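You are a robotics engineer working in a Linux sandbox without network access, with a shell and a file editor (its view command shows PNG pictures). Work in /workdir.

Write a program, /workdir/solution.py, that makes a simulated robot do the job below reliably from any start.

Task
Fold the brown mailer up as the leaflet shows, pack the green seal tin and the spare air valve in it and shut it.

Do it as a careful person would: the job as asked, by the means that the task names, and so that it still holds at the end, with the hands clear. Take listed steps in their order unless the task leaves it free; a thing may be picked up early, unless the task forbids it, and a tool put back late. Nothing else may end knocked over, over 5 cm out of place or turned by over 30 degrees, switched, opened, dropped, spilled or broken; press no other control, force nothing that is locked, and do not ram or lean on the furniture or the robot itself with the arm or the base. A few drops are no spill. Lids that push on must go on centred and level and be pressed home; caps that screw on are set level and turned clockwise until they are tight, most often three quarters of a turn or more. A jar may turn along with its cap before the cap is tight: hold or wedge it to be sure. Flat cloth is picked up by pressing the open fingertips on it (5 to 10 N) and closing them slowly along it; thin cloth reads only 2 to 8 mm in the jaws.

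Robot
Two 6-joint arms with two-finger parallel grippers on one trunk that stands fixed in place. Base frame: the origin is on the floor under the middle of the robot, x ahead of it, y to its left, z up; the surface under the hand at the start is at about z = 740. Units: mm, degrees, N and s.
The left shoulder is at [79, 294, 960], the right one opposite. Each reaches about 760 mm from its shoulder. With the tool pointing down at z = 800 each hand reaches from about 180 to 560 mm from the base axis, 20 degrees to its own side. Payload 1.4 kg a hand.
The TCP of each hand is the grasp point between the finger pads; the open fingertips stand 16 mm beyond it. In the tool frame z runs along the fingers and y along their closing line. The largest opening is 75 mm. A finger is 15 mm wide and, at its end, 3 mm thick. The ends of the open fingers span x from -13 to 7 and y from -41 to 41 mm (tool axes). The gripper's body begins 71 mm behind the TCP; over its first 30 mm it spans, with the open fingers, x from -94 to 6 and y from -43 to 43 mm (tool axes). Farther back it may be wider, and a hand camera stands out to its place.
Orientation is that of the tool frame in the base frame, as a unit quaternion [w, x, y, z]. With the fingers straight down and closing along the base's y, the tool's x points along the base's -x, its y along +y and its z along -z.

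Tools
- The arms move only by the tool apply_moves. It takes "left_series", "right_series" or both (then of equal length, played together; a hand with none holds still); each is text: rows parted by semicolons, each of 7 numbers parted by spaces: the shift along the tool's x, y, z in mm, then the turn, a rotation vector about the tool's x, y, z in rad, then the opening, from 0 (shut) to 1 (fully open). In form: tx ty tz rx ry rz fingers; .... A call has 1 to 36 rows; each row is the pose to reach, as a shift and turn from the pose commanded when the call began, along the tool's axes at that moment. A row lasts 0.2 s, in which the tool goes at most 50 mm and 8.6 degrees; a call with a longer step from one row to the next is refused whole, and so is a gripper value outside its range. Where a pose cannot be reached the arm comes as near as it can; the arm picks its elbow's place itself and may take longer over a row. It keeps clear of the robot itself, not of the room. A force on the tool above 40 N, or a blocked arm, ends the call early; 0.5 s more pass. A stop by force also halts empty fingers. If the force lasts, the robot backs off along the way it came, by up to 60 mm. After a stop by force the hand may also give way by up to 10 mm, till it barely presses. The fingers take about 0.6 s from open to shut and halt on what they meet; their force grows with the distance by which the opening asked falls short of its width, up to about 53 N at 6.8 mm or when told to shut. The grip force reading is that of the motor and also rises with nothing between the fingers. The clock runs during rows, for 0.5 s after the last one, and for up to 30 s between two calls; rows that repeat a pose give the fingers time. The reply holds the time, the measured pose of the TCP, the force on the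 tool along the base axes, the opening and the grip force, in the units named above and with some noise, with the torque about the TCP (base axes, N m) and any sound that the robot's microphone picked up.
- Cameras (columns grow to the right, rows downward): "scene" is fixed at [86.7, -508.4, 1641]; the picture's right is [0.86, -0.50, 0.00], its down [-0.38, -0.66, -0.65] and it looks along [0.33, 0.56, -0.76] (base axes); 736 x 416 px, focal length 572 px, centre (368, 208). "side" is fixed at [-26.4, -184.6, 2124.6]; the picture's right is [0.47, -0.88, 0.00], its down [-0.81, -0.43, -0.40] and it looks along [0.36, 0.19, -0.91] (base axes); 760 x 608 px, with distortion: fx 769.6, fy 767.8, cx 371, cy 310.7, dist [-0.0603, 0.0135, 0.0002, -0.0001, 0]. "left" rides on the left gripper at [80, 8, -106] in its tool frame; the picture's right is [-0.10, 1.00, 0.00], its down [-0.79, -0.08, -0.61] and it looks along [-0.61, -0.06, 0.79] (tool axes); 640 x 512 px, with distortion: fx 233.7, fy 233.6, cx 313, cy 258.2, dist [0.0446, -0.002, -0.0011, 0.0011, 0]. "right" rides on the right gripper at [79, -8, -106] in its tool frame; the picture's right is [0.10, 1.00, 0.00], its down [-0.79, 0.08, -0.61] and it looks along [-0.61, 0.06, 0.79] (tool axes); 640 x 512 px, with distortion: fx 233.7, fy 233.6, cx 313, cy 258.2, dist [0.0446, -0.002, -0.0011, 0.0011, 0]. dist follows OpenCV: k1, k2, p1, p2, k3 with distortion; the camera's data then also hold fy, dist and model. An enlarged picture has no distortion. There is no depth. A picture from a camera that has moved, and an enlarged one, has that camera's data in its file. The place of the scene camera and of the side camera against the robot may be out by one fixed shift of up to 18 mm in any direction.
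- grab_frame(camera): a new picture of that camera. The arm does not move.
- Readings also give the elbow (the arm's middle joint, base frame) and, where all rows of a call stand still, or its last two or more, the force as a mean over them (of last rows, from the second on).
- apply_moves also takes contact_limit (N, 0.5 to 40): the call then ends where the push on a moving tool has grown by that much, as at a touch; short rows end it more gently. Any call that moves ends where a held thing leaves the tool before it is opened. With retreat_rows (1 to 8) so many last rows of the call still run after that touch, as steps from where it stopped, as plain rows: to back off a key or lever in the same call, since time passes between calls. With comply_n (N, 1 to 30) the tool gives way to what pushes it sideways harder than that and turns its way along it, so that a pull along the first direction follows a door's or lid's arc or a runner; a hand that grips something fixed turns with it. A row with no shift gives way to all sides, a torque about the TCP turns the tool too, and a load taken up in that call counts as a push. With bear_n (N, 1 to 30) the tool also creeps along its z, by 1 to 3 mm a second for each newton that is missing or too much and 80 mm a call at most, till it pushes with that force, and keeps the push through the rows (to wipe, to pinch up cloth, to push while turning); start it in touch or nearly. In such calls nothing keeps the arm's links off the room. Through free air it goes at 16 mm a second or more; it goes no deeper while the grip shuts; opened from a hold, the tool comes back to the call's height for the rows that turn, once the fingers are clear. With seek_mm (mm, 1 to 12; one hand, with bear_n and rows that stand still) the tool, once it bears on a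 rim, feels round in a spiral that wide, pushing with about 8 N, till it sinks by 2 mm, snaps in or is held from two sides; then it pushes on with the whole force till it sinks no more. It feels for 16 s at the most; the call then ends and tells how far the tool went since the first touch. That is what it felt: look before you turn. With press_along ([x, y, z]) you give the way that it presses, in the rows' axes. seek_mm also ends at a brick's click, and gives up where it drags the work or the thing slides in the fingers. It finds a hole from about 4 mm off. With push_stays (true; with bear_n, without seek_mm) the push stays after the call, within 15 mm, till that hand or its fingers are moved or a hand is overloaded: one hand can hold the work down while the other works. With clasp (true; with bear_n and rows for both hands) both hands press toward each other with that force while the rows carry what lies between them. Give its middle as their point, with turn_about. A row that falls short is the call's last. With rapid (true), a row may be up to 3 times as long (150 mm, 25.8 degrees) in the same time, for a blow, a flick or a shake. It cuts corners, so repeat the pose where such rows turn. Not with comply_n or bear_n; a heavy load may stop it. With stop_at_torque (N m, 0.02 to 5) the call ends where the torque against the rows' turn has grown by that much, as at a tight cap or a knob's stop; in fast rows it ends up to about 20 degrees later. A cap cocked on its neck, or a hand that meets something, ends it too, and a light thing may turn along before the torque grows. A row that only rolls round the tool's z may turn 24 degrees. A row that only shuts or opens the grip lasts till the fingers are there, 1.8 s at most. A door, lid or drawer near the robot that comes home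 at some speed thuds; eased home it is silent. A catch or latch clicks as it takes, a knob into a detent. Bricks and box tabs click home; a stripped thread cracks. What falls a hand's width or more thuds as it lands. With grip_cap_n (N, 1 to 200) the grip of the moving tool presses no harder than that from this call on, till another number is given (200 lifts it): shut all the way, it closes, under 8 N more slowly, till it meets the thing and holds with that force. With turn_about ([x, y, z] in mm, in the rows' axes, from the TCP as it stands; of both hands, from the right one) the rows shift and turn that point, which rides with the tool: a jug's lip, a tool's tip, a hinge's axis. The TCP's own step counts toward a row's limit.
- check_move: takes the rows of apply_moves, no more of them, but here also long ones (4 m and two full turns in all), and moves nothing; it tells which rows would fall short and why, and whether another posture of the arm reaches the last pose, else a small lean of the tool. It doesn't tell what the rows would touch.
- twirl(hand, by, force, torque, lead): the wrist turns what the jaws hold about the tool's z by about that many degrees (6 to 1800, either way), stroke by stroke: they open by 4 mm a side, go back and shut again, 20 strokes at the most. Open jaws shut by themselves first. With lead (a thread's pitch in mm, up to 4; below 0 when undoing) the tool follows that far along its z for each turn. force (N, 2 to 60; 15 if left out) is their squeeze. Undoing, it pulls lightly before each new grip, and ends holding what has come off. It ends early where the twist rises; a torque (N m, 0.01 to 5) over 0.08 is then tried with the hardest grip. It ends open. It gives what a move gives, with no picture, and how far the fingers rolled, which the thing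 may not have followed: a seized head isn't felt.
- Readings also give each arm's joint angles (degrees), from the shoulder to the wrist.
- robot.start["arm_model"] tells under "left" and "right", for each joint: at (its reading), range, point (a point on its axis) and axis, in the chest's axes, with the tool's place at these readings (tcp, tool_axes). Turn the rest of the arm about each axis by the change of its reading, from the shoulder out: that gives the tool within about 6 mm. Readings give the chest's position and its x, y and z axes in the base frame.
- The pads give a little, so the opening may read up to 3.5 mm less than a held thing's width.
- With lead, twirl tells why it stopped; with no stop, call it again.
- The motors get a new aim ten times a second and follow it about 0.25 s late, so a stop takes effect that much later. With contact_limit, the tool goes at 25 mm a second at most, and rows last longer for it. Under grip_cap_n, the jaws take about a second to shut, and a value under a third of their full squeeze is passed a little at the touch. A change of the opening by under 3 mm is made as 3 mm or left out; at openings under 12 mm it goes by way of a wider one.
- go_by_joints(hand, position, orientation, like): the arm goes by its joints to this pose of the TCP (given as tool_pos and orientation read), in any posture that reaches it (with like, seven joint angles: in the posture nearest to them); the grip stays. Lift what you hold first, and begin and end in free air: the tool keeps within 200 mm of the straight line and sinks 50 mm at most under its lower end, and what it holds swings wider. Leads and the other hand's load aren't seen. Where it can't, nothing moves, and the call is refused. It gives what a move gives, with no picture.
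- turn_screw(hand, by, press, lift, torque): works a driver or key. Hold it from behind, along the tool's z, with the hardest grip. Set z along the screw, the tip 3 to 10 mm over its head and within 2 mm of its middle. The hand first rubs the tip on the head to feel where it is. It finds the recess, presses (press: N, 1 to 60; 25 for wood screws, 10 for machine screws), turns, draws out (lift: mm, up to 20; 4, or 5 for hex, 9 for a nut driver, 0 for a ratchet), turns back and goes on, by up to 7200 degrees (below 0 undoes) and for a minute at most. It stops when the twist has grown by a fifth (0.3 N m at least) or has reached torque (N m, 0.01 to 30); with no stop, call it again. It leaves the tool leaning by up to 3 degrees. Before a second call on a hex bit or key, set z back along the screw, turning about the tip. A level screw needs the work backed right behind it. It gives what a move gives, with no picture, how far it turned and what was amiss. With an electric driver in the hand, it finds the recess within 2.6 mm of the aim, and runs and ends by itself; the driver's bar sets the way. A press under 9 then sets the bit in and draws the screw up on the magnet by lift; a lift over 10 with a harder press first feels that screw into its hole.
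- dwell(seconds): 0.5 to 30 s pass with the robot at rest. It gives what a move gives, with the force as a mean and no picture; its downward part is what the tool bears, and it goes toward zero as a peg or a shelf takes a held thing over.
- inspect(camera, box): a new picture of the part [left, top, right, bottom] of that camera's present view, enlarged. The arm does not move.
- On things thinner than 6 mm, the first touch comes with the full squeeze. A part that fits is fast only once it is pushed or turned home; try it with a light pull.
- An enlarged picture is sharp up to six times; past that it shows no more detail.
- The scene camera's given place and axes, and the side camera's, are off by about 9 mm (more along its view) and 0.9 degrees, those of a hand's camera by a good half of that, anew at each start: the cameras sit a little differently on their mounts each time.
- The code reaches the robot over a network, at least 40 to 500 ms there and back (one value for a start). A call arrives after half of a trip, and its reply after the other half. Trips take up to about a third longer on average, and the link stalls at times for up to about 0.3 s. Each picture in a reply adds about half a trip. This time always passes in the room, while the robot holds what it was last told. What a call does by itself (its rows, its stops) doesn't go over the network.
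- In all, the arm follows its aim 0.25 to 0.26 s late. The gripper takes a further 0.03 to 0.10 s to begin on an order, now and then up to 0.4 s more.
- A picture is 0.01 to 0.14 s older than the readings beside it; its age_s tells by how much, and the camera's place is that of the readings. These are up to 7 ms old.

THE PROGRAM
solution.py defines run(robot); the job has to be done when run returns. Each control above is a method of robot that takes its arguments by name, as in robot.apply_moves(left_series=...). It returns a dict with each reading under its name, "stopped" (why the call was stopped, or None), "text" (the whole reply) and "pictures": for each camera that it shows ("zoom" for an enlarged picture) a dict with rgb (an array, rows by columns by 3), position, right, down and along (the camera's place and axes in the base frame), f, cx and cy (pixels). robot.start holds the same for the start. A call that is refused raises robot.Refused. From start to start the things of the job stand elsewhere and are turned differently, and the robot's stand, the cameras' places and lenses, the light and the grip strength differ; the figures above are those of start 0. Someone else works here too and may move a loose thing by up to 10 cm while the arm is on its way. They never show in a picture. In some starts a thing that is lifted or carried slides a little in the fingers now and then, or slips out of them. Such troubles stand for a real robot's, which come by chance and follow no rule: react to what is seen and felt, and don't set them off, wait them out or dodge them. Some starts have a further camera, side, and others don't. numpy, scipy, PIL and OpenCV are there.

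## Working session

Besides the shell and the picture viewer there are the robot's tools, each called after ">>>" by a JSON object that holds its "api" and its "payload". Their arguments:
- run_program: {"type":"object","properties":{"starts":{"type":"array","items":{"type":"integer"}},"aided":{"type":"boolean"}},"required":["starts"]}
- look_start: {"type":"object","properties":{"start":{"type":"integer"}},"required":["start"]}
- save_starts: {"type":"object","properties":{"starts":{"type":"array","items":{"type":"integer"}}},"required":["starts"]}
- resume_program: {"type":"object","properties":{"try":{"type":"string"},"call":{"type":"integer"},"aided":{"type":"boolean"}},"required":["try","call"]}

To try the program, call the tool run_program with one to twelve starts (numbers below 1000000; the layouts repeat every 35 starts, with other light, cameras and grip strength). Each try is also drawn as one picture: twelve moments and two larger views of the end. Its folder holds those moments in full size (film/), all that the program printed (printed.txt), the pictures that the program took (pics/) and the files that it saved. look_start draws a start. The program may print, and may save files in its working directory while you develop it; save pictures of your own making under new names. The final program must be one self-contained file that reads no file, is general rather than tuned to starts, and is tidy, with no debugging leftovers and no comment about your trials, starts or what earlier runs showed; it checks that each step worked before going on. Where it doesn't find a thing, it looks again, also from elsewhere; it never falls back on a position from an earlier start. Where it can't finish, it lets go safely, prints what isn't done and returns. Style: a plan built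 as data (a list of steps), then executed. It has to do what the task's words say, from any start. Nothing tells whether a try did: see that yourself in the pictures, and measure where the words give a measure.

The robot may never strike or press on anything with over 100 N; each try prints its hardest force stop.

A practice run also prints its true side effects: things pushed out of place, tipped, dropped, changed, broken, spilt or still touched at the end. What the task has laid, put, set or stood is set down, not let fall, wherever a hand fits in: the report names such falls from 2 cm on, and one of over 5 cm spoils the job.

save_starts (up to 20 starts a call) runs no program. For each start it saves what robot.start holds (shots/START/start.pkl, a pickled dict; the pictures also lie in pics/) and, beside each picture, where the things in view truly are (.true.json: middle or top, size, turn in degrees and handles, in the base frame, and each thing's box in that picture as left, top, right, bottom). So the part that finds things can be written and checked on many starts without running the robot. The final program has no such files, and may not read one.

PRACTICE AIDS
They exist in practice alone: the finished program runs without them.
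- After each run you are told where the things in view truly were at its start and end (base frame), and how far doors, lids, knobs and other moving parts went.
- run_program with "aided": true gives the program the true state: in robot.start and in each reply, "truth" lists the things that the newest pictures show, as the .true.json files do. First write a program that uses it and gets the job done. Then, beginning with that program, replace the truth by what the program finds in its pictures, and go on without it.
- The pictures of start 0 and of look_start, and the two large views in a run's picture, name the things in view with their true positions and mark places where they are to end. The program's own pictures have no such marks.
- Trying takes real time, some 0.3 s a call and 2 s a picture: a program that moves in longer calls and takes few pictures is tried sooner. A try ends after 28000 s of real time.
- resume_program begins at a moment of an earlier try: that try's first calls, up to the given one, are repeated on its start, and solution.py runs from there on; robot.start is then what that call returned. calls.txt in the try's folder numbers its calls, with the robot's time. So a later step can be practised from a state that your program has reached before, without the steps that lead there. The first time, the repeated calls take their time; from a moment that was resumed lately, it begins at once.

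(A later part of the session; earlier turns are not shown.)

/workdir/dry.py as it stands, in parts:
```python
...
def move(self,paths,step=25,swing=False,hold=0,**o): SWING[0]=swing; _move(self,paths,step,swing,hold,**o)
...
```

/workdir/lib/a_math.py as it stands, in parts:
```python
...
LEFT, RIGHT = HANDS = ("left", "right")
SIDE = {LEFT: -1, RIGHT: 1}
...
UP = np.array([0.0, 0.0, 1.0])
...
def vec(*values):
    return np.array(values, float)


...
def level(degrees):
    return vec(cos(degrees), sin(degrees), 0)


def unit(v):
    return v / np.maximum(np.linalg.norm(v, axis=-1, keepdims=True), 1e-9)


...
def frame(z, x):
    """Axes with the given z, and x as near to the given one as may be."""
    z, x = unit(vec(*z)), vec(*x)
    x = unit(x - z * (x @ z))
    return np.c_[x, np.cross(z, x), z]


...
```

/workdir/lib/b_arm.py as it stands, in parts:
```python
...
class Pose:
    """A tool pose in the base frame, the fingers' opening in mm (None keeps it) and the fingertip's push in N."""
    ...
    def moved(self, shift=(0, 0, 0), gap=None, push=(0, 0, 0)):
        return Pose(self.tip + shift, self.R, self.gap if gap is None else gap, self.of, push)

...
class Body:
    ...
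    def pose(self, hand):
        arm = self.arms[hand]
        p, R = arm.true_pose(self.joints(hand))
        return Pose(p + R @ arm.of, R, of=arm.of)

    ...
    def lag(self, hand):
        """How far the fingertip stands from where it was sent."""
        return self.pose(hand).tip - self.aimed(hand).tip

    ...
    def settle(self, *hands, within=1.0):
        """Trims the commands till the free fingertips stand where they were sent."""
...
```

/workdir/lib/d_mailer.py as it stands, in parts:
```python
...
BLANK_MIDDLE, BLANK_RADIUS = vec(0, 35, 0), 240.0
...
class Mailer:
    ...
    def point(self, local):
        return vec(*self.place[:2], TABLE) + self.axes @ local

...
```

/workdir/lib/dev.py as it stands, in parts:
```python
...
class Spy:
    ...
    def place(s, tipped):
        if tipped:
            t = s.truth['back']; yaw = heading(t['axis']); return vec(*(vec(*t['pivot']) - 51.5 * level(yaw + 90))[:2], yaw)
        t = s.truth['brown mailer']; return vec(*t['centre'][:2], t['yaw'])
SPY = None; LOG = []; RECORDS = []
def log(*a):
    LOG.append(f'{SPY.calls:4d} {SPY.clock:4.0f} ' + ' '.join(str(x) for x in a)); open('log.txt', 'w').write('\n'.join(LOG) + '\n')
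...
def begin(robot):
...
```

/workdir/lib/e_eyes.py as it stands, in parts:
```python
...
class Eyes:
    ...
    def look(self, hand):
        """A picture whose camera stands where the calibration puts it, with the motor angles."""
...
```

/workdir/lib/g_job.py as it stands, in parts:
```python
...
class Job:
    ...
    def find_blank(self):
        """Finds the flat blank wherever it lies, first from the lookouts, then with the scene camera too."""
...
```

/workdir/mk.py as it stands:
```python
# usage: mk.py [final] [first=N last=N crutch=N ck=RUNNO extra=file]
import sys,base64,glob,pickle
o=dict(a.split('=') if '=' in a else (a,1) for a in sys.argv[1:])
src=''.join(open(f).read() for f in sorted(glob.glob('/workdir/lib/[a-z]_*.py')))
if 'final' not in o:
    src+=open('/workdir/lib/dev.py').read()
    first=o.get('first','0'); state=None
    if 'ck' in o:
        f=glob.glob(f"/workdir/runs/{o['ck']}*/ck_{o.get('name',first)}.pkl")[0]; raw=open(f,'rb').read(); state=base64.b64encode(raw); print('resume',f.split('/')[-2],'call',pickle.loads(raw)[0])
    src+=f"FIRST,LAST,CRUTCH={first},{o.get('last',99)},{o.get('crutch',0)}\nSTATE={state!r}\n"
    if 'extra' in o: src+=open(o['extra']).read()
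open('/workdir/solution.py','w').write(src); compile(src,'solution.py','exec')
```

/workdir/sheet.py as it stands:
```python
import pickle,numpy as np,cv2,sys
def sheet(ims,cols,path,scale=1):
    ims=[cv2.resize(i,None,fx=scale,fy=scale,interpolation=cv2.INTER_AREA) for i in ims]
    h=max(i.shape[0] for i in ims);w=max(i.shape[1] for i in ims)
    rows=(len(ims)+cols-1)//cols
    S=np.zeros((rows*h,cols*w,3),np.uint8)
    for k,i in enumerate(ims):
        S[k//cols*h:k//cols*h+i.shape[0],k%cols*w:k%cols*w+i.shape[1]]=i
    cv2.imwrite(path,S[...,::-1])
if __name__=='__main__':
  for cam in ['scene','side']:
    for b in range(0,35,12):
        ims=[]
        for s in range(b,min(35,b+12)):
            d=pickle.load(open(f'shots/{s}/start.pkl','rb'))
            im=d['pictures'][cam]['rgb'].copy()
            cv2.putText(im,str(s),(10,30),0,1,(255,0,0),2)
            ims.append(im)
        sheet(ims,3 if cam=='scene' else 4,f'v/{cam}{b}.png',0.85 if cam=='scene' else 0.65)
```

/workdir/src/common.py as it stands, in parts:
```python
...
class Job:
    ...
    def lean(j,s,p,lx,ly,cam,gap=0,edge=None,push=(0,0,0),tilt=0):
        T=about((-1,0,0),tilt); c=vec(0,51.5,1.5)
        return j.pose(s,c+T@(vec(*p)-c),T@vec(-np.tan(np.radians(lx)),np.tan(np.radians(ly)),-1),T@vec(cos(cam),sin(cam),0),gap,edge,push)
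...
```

>>> {"api": "run_program", "payload": {"starts": [2,8,11,18,23,4], "aided": true}}

```text
start 2: the program ran to its end; ended at 633 s after 375 calls; force stops 0; side effects: none; picture: runs/072_start2/film.png
truly, at the start (base frame, mm): brown mailer middle [374.0, 7.0, 741.0], turned -99.0 degrees; green seal tin middle [331.0, 299.0, 748.0], turned -179.0 degrees; brown mailer inside top [378.0, 6.0, 743.0], turned -99.0 degrees; spare air valve middle [314.0, -303.0, 749.0], turned 92.0 degrees; brown mailer left front ear middle [313.0, 131.0, 741.0], turned to -0.0 degrees (shut 90.0, open 0.0); brown mailer left outer wall middle [394.0, 129.0, 741.0], turned to -0.0 degrees (shut 90.0, open 0.0); brown mailer left wall top middle [400.0, 162.0, 741.0], turned to -0.0 degrees (shut 90.0, open 0.0); brown mailer left inner wall middle [405.0, 195.0, 741.0], turned to -0.0 degrees (shut 90.0, open 0.0); brown mailer front wall middle [293.0, 20.0, 741.0], turned to 0.0 degrees (shut 90.0, open 0.0); brown mailer right front ear middle [276.0, -91.0, 741.0], turned to -0.0 degrees (shut 90.0, open 0.0); brown mailer left back ear middle [472.0, 104.0, 741.0], turned to 0.0 degrees (shut 90.0, open 0.0); brown mailer right outer wall middle [354.0, -116.0, 741.0], turned to -0.0 degrees (shut 90.0, open 0.0); brown mailer right wall top middle [348.0, -149.0, 741.0], turned to -0.0 degrees (shut 90.0, open 0.0); brown mailer right inner wall middle [343.0, -182.0, 741.0], turned to -0.0 degrees (shut 90.0, open 0.0); brown mailer back wall middle [455.0, -7.0, 741.0], turned to -0.0 degrees (shut 90.0, open 0.0); brown mailer right back ear middle [435.0, -118.0, 741.0], turned to 0.0 degrees (shut 90.0, open 0.0)
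truly, at the end (base frame, mm): brown mailer middle [428.0, -73.0, 742.0], turned -100.0 degrees; green seal tin middle [331.0, 299.0, 748.0], turned -179.0 degrees; brown mailer inside top [431.0, -74.0, 743.0], turned -100.0 degrees; spare air valve middle [382.0, -413.0, 749.0], turned 179.0 degrees; brown mailer left outer wall middle [448.0, 49.0, 742.0], turned to 0.0 degrees (shut 90.0, open 0.0); brown mailer left wall top middle [454.0, 82.0, 742.0], turned to -0.0 degrees (shut 90.0, open 0.0); brown mailer right front ear middle [329.0, -171.0, 742.0], turned to 0.0 degrees (shut 90.0, open 0.0); brown mailer right outer wall middle [407.0, -196.0, 742.0], turned to 0.0 degrees (shut 90.0, open 0.0); brown mailer left back ear middle [526.0, 24.0, 742.0], turned to 0.1 degrees (shut 90.0, open 0.0); brown mailer right wall top middle [401.0, -229.0, 742.0], turned to 0.1 degrees (shut 90.0, open 0.0); brown mailer left inner wall middle [459.0, 115.0, 742.0], turned to -0.0 degrees (shut 90.0, open 0.0); brown mailer left front ear middle [367.0, 51.0, 742.0], turned to 0.0 degrees (shut 90.0, open 0.0); brown mailer right inner wall middle [396.0, -262.0, 742.0], turned to 0.0 degrees (shut 90.0, open 0.0); brown mailer front wall middle [347.0, -60.0, 742.0], turned to 0.1 degrees (shut 90.0, open 0.0); brown mailer back wall middle [509.0, -87.0, 742.0], turned to -0.0 degrees (shut 90.0, open 0.0); brown mailer right back ear middle [488.0, -198.0, 742.0], turned to 0.1 degrees (shut 90.0, open 0.0)
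truly, parts that move: brown mailer left front ear turns from 90 (shut) to 0 (open) degrees: -0 at the start, -0 to -0 on the way, 0 at the end; brown mailer left outer wall turns from 90 (shut) to 0 (open) degrees: -0 at the start, -0 to 0.1 on the way, 0 at the end; brown mailer left wall top turns from 90 (shut) to 0 (open) degrees: -0 at the start, -0.1 to -0 on the way, -0 at the end; brown mailer left inner wall turns from 90 (shut) to 0 (open) degrees: -0 at the start, -0 to -0 on the way, -0 at the end; brown mailer front wall turns from 90 (shut) to 0 (open) degrees: 0 at the start, 0 to 0.1 on the way, 0.1 at the end; brown mailer right front ear turns from 90 (shut) to 0 (open) degrees: -0 at the start, -0 to -0 on the way, 0 at the end; brown mailer left back ear turns from 90 (shut) to 0 (open) degrees: 0 at the start, 0 to 0.1 on the way, 0.1 at the end; brown mailer right outer wall turns from 90 (shut) to 0 (open) degrees: -0 at the start, -0 to -0 on the way, 0 at the end
turn the blank: the blank does not follow the fingers
turn the blank: the blank does not follow the fingers
turn the blank: the blank does not follow the fingers
NOT DONE 3 turn the blank

start 8: the program ran to its end; ended at 192 s after 156 calls; force stops 1, the hardest at 63 N; side effects: none; picture: runs/072_start8/film.png
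truly, at the start (base frame, mm): brown mailer middle [367.0, -88.0, 741.0], turned -74.0 degrees; green seal tin middle [231.0, 227.0, 748.0], turned -59.0 degrees; brown mailer inside top [371.0, -87.0, 743.0], turned -74.0 degrees; spare air valve middle [278.0, -334.0, 749.0], turned -161.0 degrees; brown mailer left front ear middle [259.0, -1.0, 741.0], turned to -0.0 degrees (shut 90.0, open 0.0); brown mailer left wall top middle [324.0, 64.0, 741.0], turned to -0.0 degrees (shut 90.0, open 0.0); brown mailer left outer wall middle [333.0, 31.0, 741.0], turned to -0.0 degrees (shut 90.0, open 0.0); brown mailer left inner wall middle [315.0, 96.0, 741.0], turned to -0.0 degrees (shut 90.0, open 0.0); brown mailer left back ear middle [414.0, 42.0, 741.0], turned to 0.0 degrees (shut 90.0, open 0.0); brown mailer front wall middle [288.0, -110.0, 741.0], turned to 0.0 degrees (shut 90.0, open 0.0); brown mailer right front ear middle [320.0, -218.0, 741.0], turned to -0.0 degrees (shut 90.0, open 0.0); brown mailer right wall top middle [409.0, -240.0, 741.0], turned to -0.0 degrees (shut 90.0, open 0.0); brown mailer right outer wall middle [400.0, -207.0, 741.0], turned to -0.0 degrees (shut 90.0, open 0.0); brown mailer right inner wall middle [418.0, -272.0, 741.0], turned to -0.0 degrees (shut 90.0, open 0.0); brown mailer back wall middle [446.0, -66.0, 741.0], turned to -0.0 degrees (shut 90.0, open 0.0); brown mailer left lid wing middle [495.0, 56.0, 741.0], turned to 0.0 degrees (shut 90.0, open 0.0)
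truly, at the end (base frame, mm): brown mailer middle [386.0, -86.0, 742.0], turned -74.0 degrees; green seal tin middle [231.0, 227.0, 748.0], turned -59.0 degrees; brown mailer inside top [390.0, -85.0, 743.0], turned -74.0 degrees; spare air valve middle [278.0, -334.0, 749.0], turned -161.0 degrees; brown mailer back wall middle [465.0, -63.0, 742.0], turned to -0.0 degrees (shut 90.0, open 0.0); brown mailer lid middle [542.0, -41.0, 742.0], turned to 0.0 degrees (shut 90.0, open 0.0); brown mailer right back ear middle [494.0, -172.0, 742.0], turned to 0.0 degrees (shut 90.0, open 0.0); brown mailer right lid wing middle [571.0, -141.0, 742.0], turned to 0.0 degrees (shut 90.0, open 0.0); brown mailer tuck flap middle [616.0, -20.0, 742.0], turned to 0.0 degrees (shut 90.0, open 0.0); brown mailer right outer wall middle [420.0, -205.0, 742.0], turned to 0.0 degrees (shut 90.0, open 0.0); brown mailer left lid wing middle [513.0, 59.0, 742.0], turned to 0.0 degrees (shut 90.0, open 0.0); brown mailer left back ear middle [432.0, 44.0, 742.0], turned to 0.0 degrees (shut 90.0, open 0.0); brown mailer right wall top middle [429.0, -238.0, 742.0], turned to -0.1 degrees (shut 90.0, open 0.0); brown mailer right inner wall middle [439.0, -269.0, 742.0], turned to 0.2 degrees (shut 90.0, open 0.0); brown mailer front wall middle [307.0, -109.0, 742.0], turned to 0.0 degrees (shut 90.0, open 0.0); brown mailer left outer wall middle [352.0, 33.0, 742.0], turned to 0.0 degrees (shut 90.0, open 0.0)
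truly, parts that move: brown mailer left front ear turns from 90 (shut) to 0 (open) degrees: -0 at the start, -0 to -0 on the way, 0 at the end; brown mailer left wall top turns from 90 (shut) to 0 (open) degrees: -0 at the start, -0 to -0 on the way, 0 at the end; brown mailer left outer wall turns from 90 (shut) to 0 (open) degrees: -0 at the start, -0 to -0 on the way, 0 at the end; brown mailer left inner wall turns from 90 (shut) to 0 (open) degrees: -0 at the start, -0 to -0 on the way, 0 at the end; brown mailer left back ear turns from 90 (shut) to 0 (open) degrees: 0 at the start, 0 to 0 on the way, 0 at the end; brown mailer front wall turns from 90 (shut) to 0 (open) degrees: 0 at the start, 0 to 0 on the way, 0 at the end; brown mailer right front ear turns from 90 (shut) to 0 (open) degrees: -0 at the start, -0 to -0 on the way, 0 at the end; brown mailer right wall top turns from 90 (shut) to 0 (open) degrees: -0 at the start, -0.1 to -0 on the way, -0.1 at the end
make room: the valve: stopped in row 6 (right hand): the force on the tool passed its limit at 63 N (the readings are from after the stop); the commanded pose is now the measured one
make room: the valve: the valve is not in view
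make room: the valve: the valve is not in view
make room: the valve: the valve is not in view
make room: the valve: the valve is not in view
NOT DONE 1 make room: the valve

start 11: the program ran to its end; ended at 635 s after 377 calls; force stops 0; side effects: none; picture: runs/072_start11/film.png
truly, at the start (base frame, mm): brown mailer middle [380.0, 34.0, 741.0], turned -6.0 degrees; green seal tin middle [268.0, 343.0, 748.0], turned -163.0 degrees; brown mailer inside top [381.0, 38.0, 743.0], turned -6.0 degrees; spare air valve middle [412.0, -256.0, 749.0], turned 95.0 degrees; brown mailer lid middle [397.0, 196.0, 741.0], turned to -0.0 degrees (shut 90.0, open 0.0); brown mailer tuck flap middle [405.0, 272.0, 741.0], turned to -0.0 degrees (shut 90.0, open 0.0); brown mailer left lid wing middle [294.0, 207.0, 741.0], turned to 0.0 degrees (shut 90.0, open 0.0); brown mailer back wall middle [389.0, 116.0, 741.0], turned to -0.0 degrees (shut 90.0, open 0.0); brown mailer left front ear middle [260.0, -34.0, 741.0], turned to -0.0 degrees (shut 90.0, open 0.0); brown mailer left back ear middle [277.0, 126.0, 741.0], turned to 0.0 degrees (shut 90.0, open 0.0); brown mailer right lid wing middle [501.0, 185.0, 741.0], turned to 0.0 degrees (shut 90.0, open 0.0); brown mailer front wall middle [372.0, -47.0, 741.0], turned to 0.0 degrees (shut 90.0, open 0.0); brown mailer left outer wall middle [257.0, 47.0, 741.0], turned to -0.0 degrees (shut 90.0, open 0.0); brown mailer right back ear middle [501.0, 102.0, 741.0], turned to 0.0 degrees (shut 90.0, open 0.0); brown mailer left wall top middle [223.0, 51.0, 741.0], turned to -0.0 degrees (shut 90.0, open 0.0); brown mailer left inner wall middle [190.0, 54.0, 741.0], turned to -0.0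 degrees (shut 90.0, open 0.0)
truly, at the end (base frame, mm): brown mailer middle [434.0, -40.0, 742.0], turned -168.0 degrees; green seal tin middle [268.0, 343.0, 748.0], turned -163.0 degrees; brown mailer inside top [435.0, -44.0, 743.0], turned -168.0 degrees; spare air valve middle [383.0, -408.0, 749.0], turned 177.0 degrees; brown mailer front wall middle [417.0, 40.0, 742.0], turned to -0.0 degrees (shut 90.0, open 0.0); brown mailer right back ear middle [340.0, -141.0, 742.0], turned to 0.0 degrees (shut 90.0, open 0.0); brown mailer right lid wing middle [365.0, -220.0, 742.0], turned to 0.1 degrees (shut 90.0, open 0.0); brown mailer back wall middle [451.0, -120.0, 742.0], turned to -0.0 degrees (shut 90.0, open 0.0); brown mailer lid middle [467.0, -199.0, 742.0], turned to 0.0 degrees (shut 90.0, open 0.0); brown mailer right front ear middle [307.0, 16.0, 742.0], turned to 0.0 degrees (shut 90.0, open 0.0); brown mailer left front ear middle [528.0, 62.0, 742.0], turned to 0.1 degrees (shut 90.0, open 0.0); brown mailer right outer wall middle [312.0, -65.0, 742.0], turned to 0.0 degrees (shut 90.0, open 0.0); brown mailer tuck flap middle [482.0, -274.0, 742.0], turned to 0.0 degrees (shut 90.0, open 0.0); brown mailer left outer wall middle [555.0, -15.0, 742.0], turned to 0.0 degrees (shut 90.0, open 0.0); brown mailer right wall top middle [279.0, -72.0, 742.0], turned to 0.0 degrees (shut 90.0, open 0.0); brown mailer left lid wing middle [569.0, -178.0, 742.0], turned to 0.2 degrees (shut 90.0, open 0.0)
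truly, parts that move: brown mailer lid turns from 90 (shut) to 0 (open) degrees: -0 at the start, -0 to -0 on the way, 0 at the end; brown mailer tuck flap turns from 90 (shut) to 0 (open) degrees: -0 at the start, -0 to -0 on the way, 0 at the end; brown mailer left lid wing turns from 90 (shut) to 0 (open) degrees: 0 at the start, 0 to 0.2 on the way, 0.2 at the end; brown mailer back wall turns from 90 (shut) to 0 (open) degrees: -0 at the start, -0 to -0 on the way, -0 at the end; brown mailer left front ear turns from 90 (shut) to 0 (open) degrees: -0 at the start, -0 to 0.1 on the way, 0.1 at the end; brown mailer left back ear turns from 90 (shut) to 0 (open) degrees: 0 at the start, 0 to 0.3 on the way, 0.3 at the end; brown mailer right lid wing turns from 90 (shut) to 0 (open) degrees: 0 at the start, 0 to 0.1 on the way, 0.1 at the end; brown mailer front wall turns from 90 (shut) to 0 (open) degrees: 0 at the start, 0 to 0 on the way, -0 at the end
turn the blank: the blank does not follow the fingers
turn the blank: the blank does not follow the fingers
turn the blank: the blank does not follow the fingers
NOT DONE 3 turn the blank

start 18: the program ran to its end; ended at 641 s after 377 calls; force stops 0; side effects: none; picture: runs/072_start18/film.png
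truly, at the start (base frame, mm): brown mailer middle [490.0, -124.0, 741.0], turned 119.0 degrees; green seal tin middle [311.0, 140.0, 748.0], turned -163.0 degrees; brown mailer inside top [486.0, -126.0, 743.0], turned 119.0 degrees; spare air valve middle [452.0, -477.0, 749.0], turned -10.0 degrees; brown mailer right inner wall middle [398.0, 43.0, 741.0], turned to -0.0 degrees (shut 90.0, open 0.0); brown mailer right back ear middle [365.0, -64.0, 741.0], turned to 0.0 degrees (shut 90.0, open 0.0); brown mailer right lid wing middle [297.0, -111.0, 741.0], turned to 0.0 degrees (shut 90.0, open 0.0); brown mailer right wall top middle [414.0, 14.0, 741.0], turned to -0.0 degrees (shut 90.0, open 0.0); brown mailer right outer wall middle [430.0, -16.0, 741.0], turned to -0.0 degrees (shut 90.0, open 0.0); brown mailer right front ear middle [506.0, 13.0, 741.0], turned to -0.0 degrees (shut 90.0, open 0.0); brown mailer back wall middle [418.0, -164.0, 741.0], turned to -0.0 degrees (shut 90.0, open 0.0); brown mailer lid middle [347.0, -202.0, 741.0], turned to -0.0 degrees (shut 90.0, open 0.0); brown mailer tuck flap middle [280.0, -239.0, 741.0], turned to -0.0 degrees (shut 90.0, open 0.0); brown mailer front wall middle [561.0, -85.0, 741.0], turned to 0.0 degrees (shut 90.0, open 0.0); brown mailer left lid wing middle [397.0, -294.0, 741.0], turned to 0.0 degrees (shut 90.0, open 0.0); brown mailer left back ear middle [473.0, -262.0, 741.0], turned to 0.0 degrees (shut 90.0, open 0.0)
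truly, at the end (base frame, mm): brown mailer middle [446.0, -28.0, 742.0], turned 171.0 degrees; green seal tin middle [385.0, 303.0, 748.0], turned -101.0 degrees; brown mailer inside top [445.0, -31.0, 743.0], turned 171.0 degrees; spare air valve middle [452.0, -477.0, 749.0], turned -10.0 degrees; brown mailer lid middle [421.0, -188.0, 741.0], turned to 0.0 degrees (shut 90.0, open 0.0); brown mailer back wall middle [433.0, -109.0, 742.0], turned to -0.0 degrees (shut 90.0, open 0.0); brown mailer front wall middle [458.0, 53.0, 742.0], turned to 0.0 degrees (shut 90.0, open 0.0); brown mailer right front ear middle [347.0, 69.0, 742.0], turned to 0.0 degrees (shut 90.0, open 0.0); brown mailer tuck flap middle [409.0, -264.0, 742.0], turned to 0.0 degrees (shut 90.0, open 0.0); brown mailer right lid wing middle [317.0, -172.0, 742.0], turned to 0.1 degrees (shut 90.0, open 0.0); brown mailer left lid wing middle [524.0, -204.0, 742.0], turned to 0.1 degrees (shut 90.0, open 0.0); brown mailer right outer wall middle [323.0, -8.0, 742.0], turned to 0.0 degrees (shut 90.0, open 0.0); brown mailer right back ear middle [322.0, -90.0, 742.0], turned to 0.1 degrees (shut 90.0, open 0.0); brown mailer right wall top middle [290.0, -3.0, 742.0], turned to -0.0 degrees (shut 90.0, open 0.0); brown mailer left back ear middle [544.0, -124.0, 742.0], turned to 0.1 degrees (shut 90.0, open 0.0); brown mailer right inner wall middle [257.0, 2.0, 742.0], turned to 0.0 degrees (shut 90.0, open 0.0)
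truly, parts that move: brown mailer right inner wall turns from 90 (shut) to 0 (open) degrees: -0 at the start, -0 to -0 on the way, 0 at the end; brown mailer right back ear turns from 90 (shut) to 0 (open) degrees: 0 at the start, 0 to 0.1 on the way, 0.1 at the end; brown mailer right lid wing turns from 90 (shut) to 0 (open) degrees: 0 at the start, 0 to 0.1 on the way, 0.1 at the end; brown mailer right wall top turns from 90 (shut) to 0 (open) degrees: -0 at the start, -0 to -0 on the way, -0 at the end; brown mailer right outer wall turns from 90 (shut) to 0 (open) degrees: -0 at the start, -0 to -0 on the way, 0 at the end; brown mailer right front ear turns from 90 (shut) to 0 (open) degrees: -0 at the start, -0 to -0 on the way, 0 at the end; brown mailer back wall turns from 90 (shut) to 0 (open) degrees: -0 at the start, -0 to -0 on the way, -0 at the end; brown mailer lid turns from 90 (shut) to 0 (open) degrees: -0 at the start, -0 to -0 on the way, 0 at the end
turn the blank: the blank does not follow the fingers
turn the blank: the blank does not follow the fingers
turn the blank: the blank does not follow the fingers
NOT DONE 3 turn the blank

start 23: the program ran to its end; ended at 161 s after 104 calls; force stops 3, the hardest at 45 N; side effects: none; picture: runs/072_start23/film.png
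truly, at the start (base frame, mm): brown mailer middle [352.0, 67.0, 741.0], turned -2.0 degrees; green seal tin middle [358.0, 433.0, 748.0], turned 112.0 degrees; brown mailer inside top [352.0, 71.0, 743.0], turned -2.0 degrees; spare air valve middle [497.0, -167.0, 749.0], turned -153.0 degrees; brown mailer tuck flap middle [362.0, 306.0, 741.0], turned to -0.0 degrees (shut 90.0, open 0.0); brown mailer lid middle [359.0, 230.0, 741.0], turned to -0.0 degrees (shut 90.0, open 0.0); brown mailer left lid wing middle [254.0, 234.0, 741.0], turned to 0.0 degrees (shut 90.0, open 0.0); brown mailer left front ear middle [237.0, -9.0, 741.0], turned to -0.0 degrees (shut 90.0, open 0.0); brown mailer front wall middle [349.0, -14.0, 741.0], turned to 0.0 degrees (shut 90.0, open 0.0); brown mailer back wall middle [355.0, 150.0, 741.0], turned to -0.0 degrees (shut 90.0, open 0.0); brown mailer left back ear middle [243.0, 152.0, 741.0], turned to 0.0 degrees (shut 90.0, open 0.0); brown mailer left outer wall middle [228.0, 72.0, 741.0], turned to -0.0 degrees (shut 90.0, open 0.0); brown mailer right lid wing middle [463.0, 226.0, 741.0], turned to 0.0 degrees (shut 90.0, open 0.0); brown mailer left wall top middle [194.0, 74.0, 741.0], turned to -0.0 degrees (shut 90.0, open 0.0); brown mailer left inner wall middle [161.0, 75.0, 741.0], turned to -0.0 degrees (shut 90.0, open 0.0); brown mailer right back ear middle [468.0, 144.0, 741.0], turned to 0.0 degrees (shut 90.0, open 0.0)
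truly, at the end (base frame, mm): brown mailer middle [413.0, -60.0, 742.0], turned 0.0 degrees; green seal tin middle [358.0, 433.0, 748.0], turned 112.0 degrees; brown mailer inside top [413.0, -56.0, 743.0], turned 0.0 degrees; spare air valve middle [398.0, -411.0, 749.0], turned 177.0 degrees; brown mailer lid middle [412.0, 103.0, 742.0], turned to -0.0 degrees (shut 90.0, open 0.0); brown mailer front wall middle [414.0, -142.0, 742.0], turned to -0.0 degrees (shut 90.0, open 0.0); brown mailer back wall middle [413.0, 22.0, 742.0], turned to 0.0 degrees (shut 90.0, open 0.0); brown mailer left lid wing middle [308.0, 102.0, 742.0], turned to 0.2 degrees (shut 90.0, open 0.0); brown mailer tuck flap middle [412.0, 179.0, 742.0], turned to 0.0 degrees (shut 90.0, open 0.0); brown mailer left front ear middle [301.0, -141.0, 742.0], turned to 0.0 degrees (shut 90.0, open 0.0); brown mailer left back ear middle [300.0, 20.0, 742.0], turned to 0.2 degrees (shut 90.0, open 0.0); brown mailer right lid wing middle [517.0, 103.0, 742.0], turned to 0.1 degrees (shut 90.0, open 0.0); brown mailer right front ear middle [526.0, -140.0, 742.0], turned to 0.1 degrees (shut 90.0, open 0.0); brown mailer left outer wall middle [289.0, -61.0, 742.0], turned to 0.0 degrees (shut 90.0, open 0.0); brown mailer right back ear middle [525.0, 21.0, 742.0], turned to 0.2 degrees (shut 90.0, open 0.0); brown mailer left wall top middle [255.0, -61.0, 742.0], turned to 0.0 degrees (shut 90.0, open 0.0)
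truly, parts that move: brown mailer tuck flap turns from 90 (shut) to 0 (open) degrees: -0 at the start, -0 to -0 on the way, 0 at the end; brown mailer lid turns from 90 (shut) to 0 (open) degrees: -0 at the start, -0 to -0 on the way, -0 at the end; brown mailer left lid wing turns from 90 (shut) to 0 (open) degrees: 0 at the start, 0 to 0.2 on the way, 0.2 at the end; brown mailer left front ear turns from 90 (shut) to 0 (open) degrees: -0 at the start, -0 to -0 on the way, 0 at the end; brown mailer front wall turns from 90 (shut) to 0 (open) degrees: 0 at the start, 0 to 0 on the way, -0 at the end; brown mailer back wall turns from 90 (shut) to 0 (open) degrees: -0 at the start, -0.1 to -0 on the way, 0 at the end; brown mailer left back ear turns from 90 (shut) to 0 (open) degrees: 0 at the start, 0 to 0.2 on the way, 0.2 at the end; brown mailer left outer wall turns from 90 (shut) to 0 (open) degrees: -0 at the start, -0 to -0 on the way, 0 at the end
turn the blank: stopped in row 18 (left hand): the force on the tool passed its limit at 45 N (the readings are from after the stop); the commanded pose is now the measured one
turn the blank: stopped in row 12 (left hand): the force on the tool passed its limit at 43 N (the readings are from after the stop); the commanded pose is now the measured one
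turn the blank: stopped in row 9 (left hand): the force on the tool passed its limit at 40 N (the readings are from after the stop); the commanded pose is now the measured one
NOT DONE 3 turn the blank

start 4: the program ran to its end; ended at 671 s after 362 calls; force stops 0; side effects: none; picture: runs/072_start4/film.png
truly, at the start (base frame, mm): brown mailer middle [363.0, 24.0, 741.0], turned -116.0 degrees; green seal tin middle [402.0, 334.0, 748.0], turned 90.0 degrees; brown mailer inside top [367.0, 22.0, 743.0], turned -116.0 degrees; spare air valve middle [393.0, -202.0, 749.0], turned 169.0 degrees; brown mailer right outer wall middle [309.0, -87.0, 741.0], turned to -0.0 degrees (shut 90.0, open 0.0); brown mailer right wall top middle [294.0, -118.0, 741.0], turned to -0.0 degrees (shut 90.0, open 0.0); brown mailer right back ear middle [386.0, -113.0, 741.0], turned to 0.0 degrees (shut 90.0, open 0.0); brown mailer right inner wall middle [279.0, -147.0, 741.0], turned to -0.0 degrees (shut 90.0, open 0.0); brown mailer right front ear middle [241.0, -42.0, 741.0], turned to -0.0 degrees (shut 90.0, open 0.0); brown mailer left front ear middle [340.0, 160.0, 741.0], turned to -0.0 degrees (shut 90.0, open 0.0); brown mailer front wall middle [290.0, 60.0, 741.0], turned to 0.0 degrees (shut 90.0, open 0.0); brown mailer back wall middle [437.0, -12.0, 741.0], turned to -0.0 degrees (shut 90.0, open 0.0); brown mailer right lid wing middle [463.0, -141.0, 741.0], turned to 0.0 degrees (shut 90.0, open 0.0); brown mailer left outer wall middle [418.0, 135.0, 741.0], turned to -0.0 degrees (shut 90.0, open 0.0); brown mailer left wall top middle [433.0, 166.0, 741.0], turned to -0.0 degrees (shut 90.0, open 0.0); brown mailer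 left inner wall middle [447.0, 195.0, 741.0], turned to -0.0 degrees (shut 90.0, open 0.0)
truly, at the end (base frame, mm): brown mailer middle [436.0, -38.0, 742.0], turned -173.0 degrees; green seal tin middle [402.0, 334.0, 748.0], turned 90.0 degrees; brown mailer inside top [436.0, -42.0, 743.0], turned -173.0 degrees; spare air valve middle [387.0, -415.0, 749.0], turned 179.0 degrees; brown mailer right lid wing middle [353.0, -213.0, 742.0], turned to 0.1 degrees (shut 90.0, open 0.0); brown mailer right back ear middle [335.0, -133.0, 742.0], turned to 0.1 degrees (shut 90.0, open 0.0); brown mailer right front ear middle [314.0, 27.0, 742.0], turned to 0.2 degrees (shut 90.0, open 0.0); brown mailer lid middle [457.0, -199.0, 741.0], turned to 0.0 degrees (shut 90.0, open 0.0); brown mailer front wall middle [425.0, 43.0, 742.0], turned to 0.0 degrees (shut 90.0, open 0.0); brown mailer tuck flap middle [467.0, -276.0, 742.0], turned to 0.0 degrees (shut 90.0, open 0.0); brown mailer back wall middle [446.0, -120.0, 742.0], turned to -0.0 degrees (shut 90.0, open 0.0); brown mailer right outer wall middle [313.0, -54.0, 742.0], turned to 0.0 degrees (shut 90.0, open 0.0); brown mailer right wall top middle [279.0, -59.0, 742.0], turned to 0.0 degrees (shut 90.0, open 0.0); brown mailer right inner wall middle [247.0, -63.0, 742.0], turned to 0.0 degrees (shut 90.0, open 0.0); brown mailer left front ear middle [537.0, 56.0, 742.0], turned to 0.0 degrees (shut 90.0, open 0.0); brown mailer left lid wing middle [560.0, -186.0, 742.0], turned to 0.1 degrees (shut 90.0, open 0.0)
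truly, parts that move: brown mailer right outer wall turns from 90 (shut) to 0 (open) degrees: -0 at the start, -0 to -0 on the way, 0 at the end; brown mailer right wall top turns from 90 (shut) to 0 (open) degrees: -0 at the start, -0 to -0 on the way, 0 at the end; brown mailer right back ear turns from 90 (shut) to 0 (open) degrees: 0 at the start, 0 to 0.1 on the way, 0.1 at the end; brown mailer right inner wall turns from 90 (shut) to 0 (open) degrees: -0 at the start, -0 to -0 on the way, 0 at the end; brown mailer right front ear turns from 90 (shut) to 0 (open) degrees: -0 at the start, -0 to 0.2 on the way, 0.2 at the end; brown mailer left front ear turns from 90 (shut) to 0 (open) degrees: -0 at the start, -0 to -0 on the way, 0 at the end; brown mailer front wall turns from 90 (shut) to 0 (open) degrees: 0 at the start, 0 to 0.1 on the way, 0 at the end; brown mailer back wall turns from 90 (shut) to 0 (open) degrees: -0 at the start, -0 to -0 on the way, -0 at the end
turn the blank: the blank does not follow the fingers
turn the blank: the blank does not follow the fingers
DONE 668s
```

```bash
cd /workdir; for n in 2 8 11 18 23 4; do echo "--- $n"; grep -v "loc find_blank" runs/072_start$n/log.txt | cut -c1-260 | head -14; done; head -22 runs/072_start11/log.txt | grep loc; head -16 runs/072_start2/log.txt | grep loc
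```

```text
--- 2
   0    0 == 0 find the blank and calibrate
  43   73  miss [0.9 1.7 0.6 1.2 1.1 0.9 1.1 0.7 1.1 2.  0.7 1.1 1.  1.4 1.3 1.  3.2 2.2] edge 198.0 blank [368.7   9.4 -98.5] [374.   7. -99.] {'tin': array([349.7, 288.6]), 'valve': array([ 313.1, -299.8])} [[578.0, 344.0, 873.0], -85.0]
  43   73 == 1 make room: the valve
  45   78  find valve [314.0, -303.0] err [-3.1 -5.2] 2
  47   79  find valve [314.0, -303.0] err [-2.6 -5.6] 1
  65  106  find valve [382.0, -413.0] err [ 1.  -2.5] 4
  66  110 == 2 make room: the tin
  68  113  find tin [331.0, 299.0] err [-11.5   7.1] 
  69  117 == 3 turn the blank
 167  280 PRINT turn the blank: the blank does not follow the fingers
 269  453 PRINT turn the blank: the blank does not follow the fingers
 371  626 PRINT turn the blank: the blank does not follow the fingers
 375  633 PRINT NOT DONE 3 turn the blank
--- 8
   0    0 == 0 find the blank and calibrate
  43   67  miss [1.2 1.5 0.2 0.7 0.9 2.1 1.6 1.2 1.1 1.5 0.5 0.9 0.7 1.3 1.  0.8 1.3 2.2] edge 189.0 blank [358.6 -97.  -76. ] [367. -88. -74.] {'tin': None, 'valve': array([ 279.6, -331.9])} [[563.0, 325.0, 873.0], -99.0]
  43   67 == 1 make room: the valve
  45   72  find valve [278.0, -334.0] err [-13.7  -9.2] 3
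  47   73  find valve [278.0, -334.0] err [-13.  -10.9] 1
  47   73    LIMIT pull_nearer:1051 right joint 3 [-10.7 -39.3 181.6 -13.8   0.1   0.8]
  48   75    SHORT pull_nearer:1051 right hand out of reach, approached as far as the arm can: row 7 (row 7: the arm would meet the robot's body; short by 9.0 mm and 6.0 degrees)
  48   75    LIMIT pull_nearer:1052 right joint 3 [-10.7 -39.3 181.6 -13.8   0.1   0.8]
  49   76    SHORT pull_nearer:1052 right hand out of reach, approached as far as the arm can: row 1 (row 1: the arm would meet the robot's body; short by 2.0 mm and 3.0 degrees)
  49   76    LIMIT pull_nearer:1052 right joint 3 [-10.7 -39.2 181.6 -13.8   0.1   0.8]
  50   77    LIMIT pull_nearer:1052 right joint 3 [-10.7 -39.2 181.6 -13.8   0.1   0.8]
  51   78    LIMIT pull_nearer:1052 right joint 3 [-10.7 -39.2 181.6 -13.8   0.1   0.8]
  52   78    LIMIT pull_nearer:1053 right joint 3 [-10.7  13.7 187.8 -72.4   0.1   0.8]
  53   79    SHORT pull_nearer:1053 right hand out of reach, approached as far as the arm can: row 1 (row 1: the arm would meet the robot's body; short by 11.0 mm and 1.0 degrees)
--- 11
   0    0 == 0 find the blank and calibrate
  43   75  miss [0.6 1.4 0.5 0.9 0.8 1.2 1.2 0.5 0.6 1.5 0.8 0.8 1.  1.5 1.9 0.8 1.6 1.7] edge 186.0 blank [384.4  31.1  -6.3] [380.  34.  -6.] {'tin': array([277. , 341.8]), 'valve': array([ 420.4, -258.3])} [None, None]
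  43   75 == 1 make room: the valve
  45   80  find valve [412.0, -256.0] err [-0.1 -8.3] 3
  47   81  find valve [412.0, -256.0] err [ 1.6 -9.2] 4
  67  111  find valve [383.0, -408.0] err [ 0.  -7.2] 2
  68  115 == 2 make room: the tin
  70  118  find tin [268.0, 343.0] err [4.4 1.2] 
  71  122 == 3 turn the blank
 169  297 PRINT turn the blank: the blank does not follow the fingers
 271  467 PRINT turn the blank: the blank does not follow the fingers
 373  629 PRINT turn the blank: the blank does not follow the fingers
 377  635 PRINT NOT DONE 3 turn the blank
--- 18
   0    0 == 0 find the blank and calibrate
  43   79  miss [1.3 0.8 1.  0.5 2.  2.  1.2 0.9 0.9 0.5 0.8 0.9 1.4 1.6 0.9 1.2 2.6] edge 195.0 blank [ 491.5 -127.3  118.5] [ 490. -124.  119.] {'tin': array([314.9, 150. ]), 'valve': array([ 454.5, -465.2])} [[638.0, 310.0, 873.0], -91.0]
  43   79 == 1 make room: the valve
  45   85  find valve [452.0, -477.0] err [-1.7 -4.8] 4
  46   89 == 2 make room: the tin
  48   92  find tin [311.0, 140.0] err [2.7 0.5] 
  50   93  find tin [311.0, 140.0] err [ 2.6 -1. ] 
  70  121  find tin [385.0, 303.0] err [-0.2  1.9] 
  71  125 == 3 turn the blank
 169  295 PRINT turn the blank: the blank does not follow the fingers
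 271  467 PRINT turn the blank: the blank does not follow the fingers
 373  633 PRINT turn the blank: the blank does not follow the fingers
 377  640 PRINT NOT DONE 3 turn the blank
--- 23
   0    0 == 0 find the blank and calibrate
  43   71  miss [0.8 1.4 0.7 0.8 0.8 1.3 1.2 1.1 1.4 1.2 1.  0.8 1.2 2.2 3.4 1.2 2.4 1.6] edge 165.0 blank [346.6  66.7  -2.1] [352.  67.  -2.] {'tin': array([362.9, 442.5]), 'valve': array([ 511.3, -167.2])} [None, None]
  43   71 == 1 make room: the valve
  45   75  find valve [497.0, -167.0] err [-4.9 -6.3] 2
  47   76  find valve [497.0, -167.0] err [-4.4 -6.7] 1
  67  103  find valve [398.0, -411.0] err [-10.   -5.7] 3
  68  106 == 2 make room: the tin
  70  110  find tin [358.0, 433.0] err [-10.9   2.3] 
  71  114 == 3 turn the blank
  78  123    STOP turn_blank:1154 stopped in row 18 (left hand): the force on the tool passed its limit at 45 N (the readings are from after the
  78  123 PRINT turn the blank: stopped in row 18 (left hand): the force on the tool passed its limit at 45 N (the readings are from after the stop); the commanded pose is now the measured one
  89  139    STOP turn_blank:1154 stopped in row 12 (left hand): the force on the tool passed its limit at 43 N (the readings are from after the
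  89  139 PRINT turn the blank: stopped in row 12 (left hand): the force on the tool passed its limit at 43 N (the readings are from after the stop); the commanded pose is now the measured one
 100  155    STOP turn_blank:1154 stopped in row 9 (left hand): the force on the tool passed its limit at 40 N (the readings are from after the 
--- 4
   0    0 == 0 find the blank and calibrate
  43   85  miss [1.  1.7 0.4 0.9 1.  1.5 1.  0.6 1.4 1.8 1.  1.3 1.  1.3 1.2 0.9 2.3 2.5] edge 197.4 blank [ 360.5   21.9 -116.5] [ 363.   24. -116.] {'tin': array([402.8, 324.4]), 'valve': array([ 404.8, -209.4])} [None, None]
  43   85 == 1 make room: the valve
  45   91  find valve [393.0, -202.0] err [-3.9 -8. ] 3
  47   93  find valve [393.0, -202.0] err [-2.3 -5.2] 3
  65  123  find valve [387.0, -415.0] err [-7.5 -6.3] 4
  66  128 == 2 make room: the tin
  68  131  find tin [402.0, 334.0] err [-1.9  3. ] 
  69  135 == 3 turn the blank
 167  324 PRINT turn the blank: the blank does not follow the fingers
 269  507 PRINT turn the blank: the blank does not follow the fingers
 362  668 PRINT DONE 668s
  76  123  loc find_blank:883 [380  34  -6] err [ 4.6 -2.8 -0.4]   mis 0.01 0.2s 
  83  136  loc find_blank:883 [418 -88  -8] err [ 3.2 -2.8 -0.2]   mis 0.01 0.2s 
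  90  148  loc find_blank:883 [ 449 -113  -18] err [ 3.5 -4.6  0.1]   mis 0.01 0.2s 
  97  160  loc find_blank:883 [ 458 -116  -26] err [ 3.3 -4.4 -0.7]   mis 0.01 0.2s 
 104  173  loc find_blank:883 [ 453 -113  -38] err [ 3.6 -3.8 -0. ]   mis 0.01 0.2s 
 111  186  loc find_blank:883 [ 443 -108  -52] err [ 3.8 -4.1 -0.1]   mis 0.01 0.2s 
 118  199  loc find_blank:883 [ 428 -102  -70] err [ 3.1 -4.5 -0.3]   mis 0.01 0.3s 
 125  212  loc find_blank:883 [418 -93 -84] err [ 3.2 -4.1 -0.6]   mis 0.01 0.2s 
 132  224  loc find_blank:883 [ 416  -76 -104] err [ 4.3 -2.7 -0.8]   mis 0.01 0.2s 
 139  237  loc find_blank:883 [ 432  -72 -114] err [ 3.6 -3.5 -0.2]   mis 0.01 0.2s 
 146  250  loc find_blank:883 [ 440  -66 -121] err [ 3.8 -3.9 -0.2]   mis 0.01 0.2s 
 153  262  loc find_blank:883 [ 444  -62 -128] err [ 4.3 -3.  -0.3]   mis 0.01 0.2s 
 160  275  loc find_blank:883 [ 446  -59 -134] err [ 5.  -3.4 -0.4]   mis 0.01 0.2s 
  74  118  loc find_blank:883 [374   7 -99] err [-4.4  2.4  0.4]   mis 0.01 0.2s 
  81  129  loc find_blank:883 [ 394  -53 -101] err [-3.8  3.1  1.2]   mis 0.01 0.3s 
  88  140  loc find_blank:883 [ 426  -69 -100] err [-2.5  2.7  0.8]   mis 0.01 0.2s 
  95  152  loc find_blank:883 [ 428  -70 -100] err [-3.2  2.6  1.1]   mis 0.01 0.2s 
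 102  164  loc find_blank:883 [ 427  -71 -100] err [-2.3  3.3  1.1]   mis 0.01 0.2s 
 109  176  loc find_blank:883 [ 427  -72 -100] err [-2.2  3.5  1.1]   mis 0.01 0.2s 
 116  188  loc find_blank:883 [ 427  -73 -100] err [-2.3  3.2  1.1]   mis 0.01 0.2s 
```

```bash
cd /workdir; ls runs/072_start2/film; sed -n 76,92p runs/072_start2/calls.txt | cut -c1-200; grep loc runs/072_start23/log.txt | cut -c1-100; grep loc runs/072_start4/log.txt | cut -c1-60 | awk '{printf "%s ", $5" "$6" "$7" "$8}'; echo;  grep loc runs/072_start18/log.txt | cut -c1-60 | head -12; python3 - <<'E'
import cv2,glob
from sheet import sheet
f=sorted(glob.glob('/workdir/runs/072_start2/film/*'))
ims=[cv2.imread(x)[...,::-1].copy() for x in f[3:7]]
sheet(ims,2,'/workdir/v/s.png',0.9)
E
```

```text
00_0s.png
01_25s.png
02_61s.png
03_85s.png
04_110s.png
05_140s.png
06_197s.png
07_247s.png
08_310s.png
09_393s.png
10_522s.png
11_633s.png
76 126.3 s apply_moves
77 128.8 s apply_moves
78 129.0 s grab_frame
79 129.2 s grab_frame
80 130.0 s grab_frame
81 130.2 s grab_frame
82 133.1 s apply_moves
83 138.0 s apply_moves
84 140.5 s apply_moves
85 140.7 s grab_frame
86 140.9 s grab_frame
87 141.7 s grab_frame
88 141.9 s grab_frame
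89 144.8 s apply_moves
90 149.8 s apply_moves
91 152.4 s apply_moves
92 152.6 s grab_frame
  76  115  loc find_blank:883 [352  67  -2] err [-5.3 -0.7 -0.2]   mis 0.01 0.2s 
  87  132  loc find_blank:883 [390 -17  -1] err [-4.7 -1.1 -0.5]   mis 0.01 0.2s 
  98  148  loc find_blank:883 [405 -44   0] err [-5.4 -1.2 -0.4]   mis 0.01 0.2s 
[ 363 24 -116] [ 389 -36 -118] [ 420 -54 -133] [ 436 -55 -141] [ 441 -52 -146] [ 442 -50 -149] [ 442 -47 -152] [ 441 -46 -155] [ 441 -45 -157] [ 441 -45 -158] [ 441 -44 -160] [ 440 -44 -161] [ 440 -44 -162] [ 440 -43 -163] [ 440 -43 -164] [ 440 -42 -165] [ 440 -41 -166] [ 440 -41 -167] [ 439 -40 -167] [ 439 -40 -168] [ 439 -40 -169] [ 438 -40 -169] [ 438 -39 -170] [ 438 -39 -170] [ 437 -39 -170] [ 437 -39 -170] [ 437 -39 -171] [ 437 -39 -171] [ 437 -39 -171] [ 437 -39 -171] [ 437 -39 -171] [ 436 -39 -172] [ 436 -39 -172] [ 436 -39 -172] [ 436 -39 -172] [ 436 -39 -172] [ 436 -39 -172] [ 436 -39 -172] [ 436 -38 -172] [ 436 -38 -173] [ 436 -38 -173] 
  76  126  loc find_blank:883 [ 490 -124  119] err [ 1.9 -1.
  83  138  loc find_blank:883 [464 -54 126] err [ 1.8 -2.3 -
  90  151  loc find_blank:883 [469 -25 142] err [ 3.  -0.9 -
  97  163  loc find_blank:883 [475 -25 147] err [ 2.8 -1.1 -
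 104  176  loc find_blank:883 [476 -25 149] err [ 2.7 -1.2 -
 111  188  loc find_blank:883 [474 -24 151] err [ 2.7 -1.6  
 118  200  loc find_blank:883 [473 -25 153] err [ 2.1 -1.1 -
 125  212  loc find_blank:883 [472 -25 154] err [ 2.5 -1.3  
 132  224  loc find_blank:883 [470 -25 156] err [ 2.6 -1.3 -
 139  236  loc find_blank:883 [469 -25 157] err [ 2.3 -1.7  
 146  248  loc find_blank:883 [466 -26 158] err [ 2.9 -0.6  
 153  261  loc find_blank:883 [466 -26 160] err [ 2.1 -1.2 -
```

View /workdir/v/s.png

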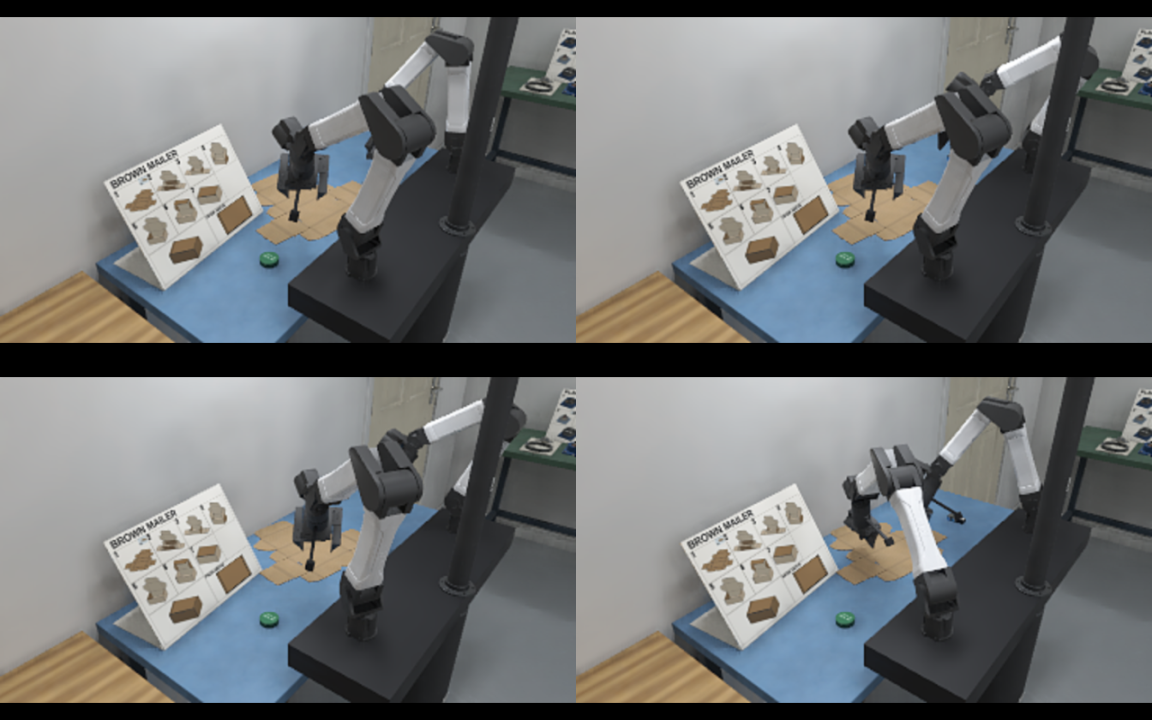

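```bash
cd /workdir; mkdir -p x; cat > x/a1.py <<'E'
def run(robot):
    job = begin(robot); m = job.mailer; body = job.body
    def stroke(angle, press, lean, ff, shift=(0, 0, 0), gap=0, h=4):
        job.find_blank(); middle = m.point(BLANK_MIDDLE); y0 = SPY.place(False); shift = vec(*shift)
        def spot(hand, part): return middle + part * shift + 85 * level((part - 0.5) * angle - 90 * SIDE[hand])
        def at(part, height, press=0, drag=0):
            return {hand: Pose(spot(hand, part) + height * UP, frame((lean[0], lean[1] * SIDE[hand], -1), (-1, -0.2 * SIDE[hand], 0)), gap,
                               push=drag * unit(spot(hand, part + 0.01) - spot(hand, part)) - press * UP) for hand in HANDS}
        job.move(at(0, 30), step=35, swing=True); body.settle(*HANDS)
        job.move(at(0, 10), step=10); job.move(at(0, h, press), step=5, hold=1); out = []
        def state(): return ' '.join(f"{body.lag(hd).round().astype(int)}F{body.reply[hd + '_wrist_force'][2]:.0f}" for hd in HANDS)
        out.append(state())
        for parts in ((0.25, 0.5), (0.75, 1)):
            job.move({hand: [at(p, h, press, ff)[hand] for p in parts] for hand in HANDS}, step=10); out.append(state())
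        job.move({hand: body.pose(hand).moved(35 * UP) for hand in HANDS}, step=15)
        job.eyes.look(LEFT); log('STROKE', angle, press, lean, ff, SPY.place(False) - y0, ' | '.join(out))
    stroke(0, 3, (0.1, 0.1), 1.5, (50, -70, 0))
    stroke(-50, 6, (0.3, 0.4), 0)
    stroke(-50, 3, (0.3, 0.4), 1.5)
    stroke(-50, 3, (0.1, 0.1), 1.5)
    stroke(50, 3, (0.1, 0.1), 1.5)
    stroke(-50, 5, (0.1, 0.0), 2.5)
    stroke(50, 1.5, (0.1, 0.1), 1)
    stroke(-50, 3, (0.0, 0.0), 1.5)
E
python3 mk.py first=3 ck=072_start2 crutch=1 extra=x/a1.py
```

```text
resume 072_start2 call 69
```

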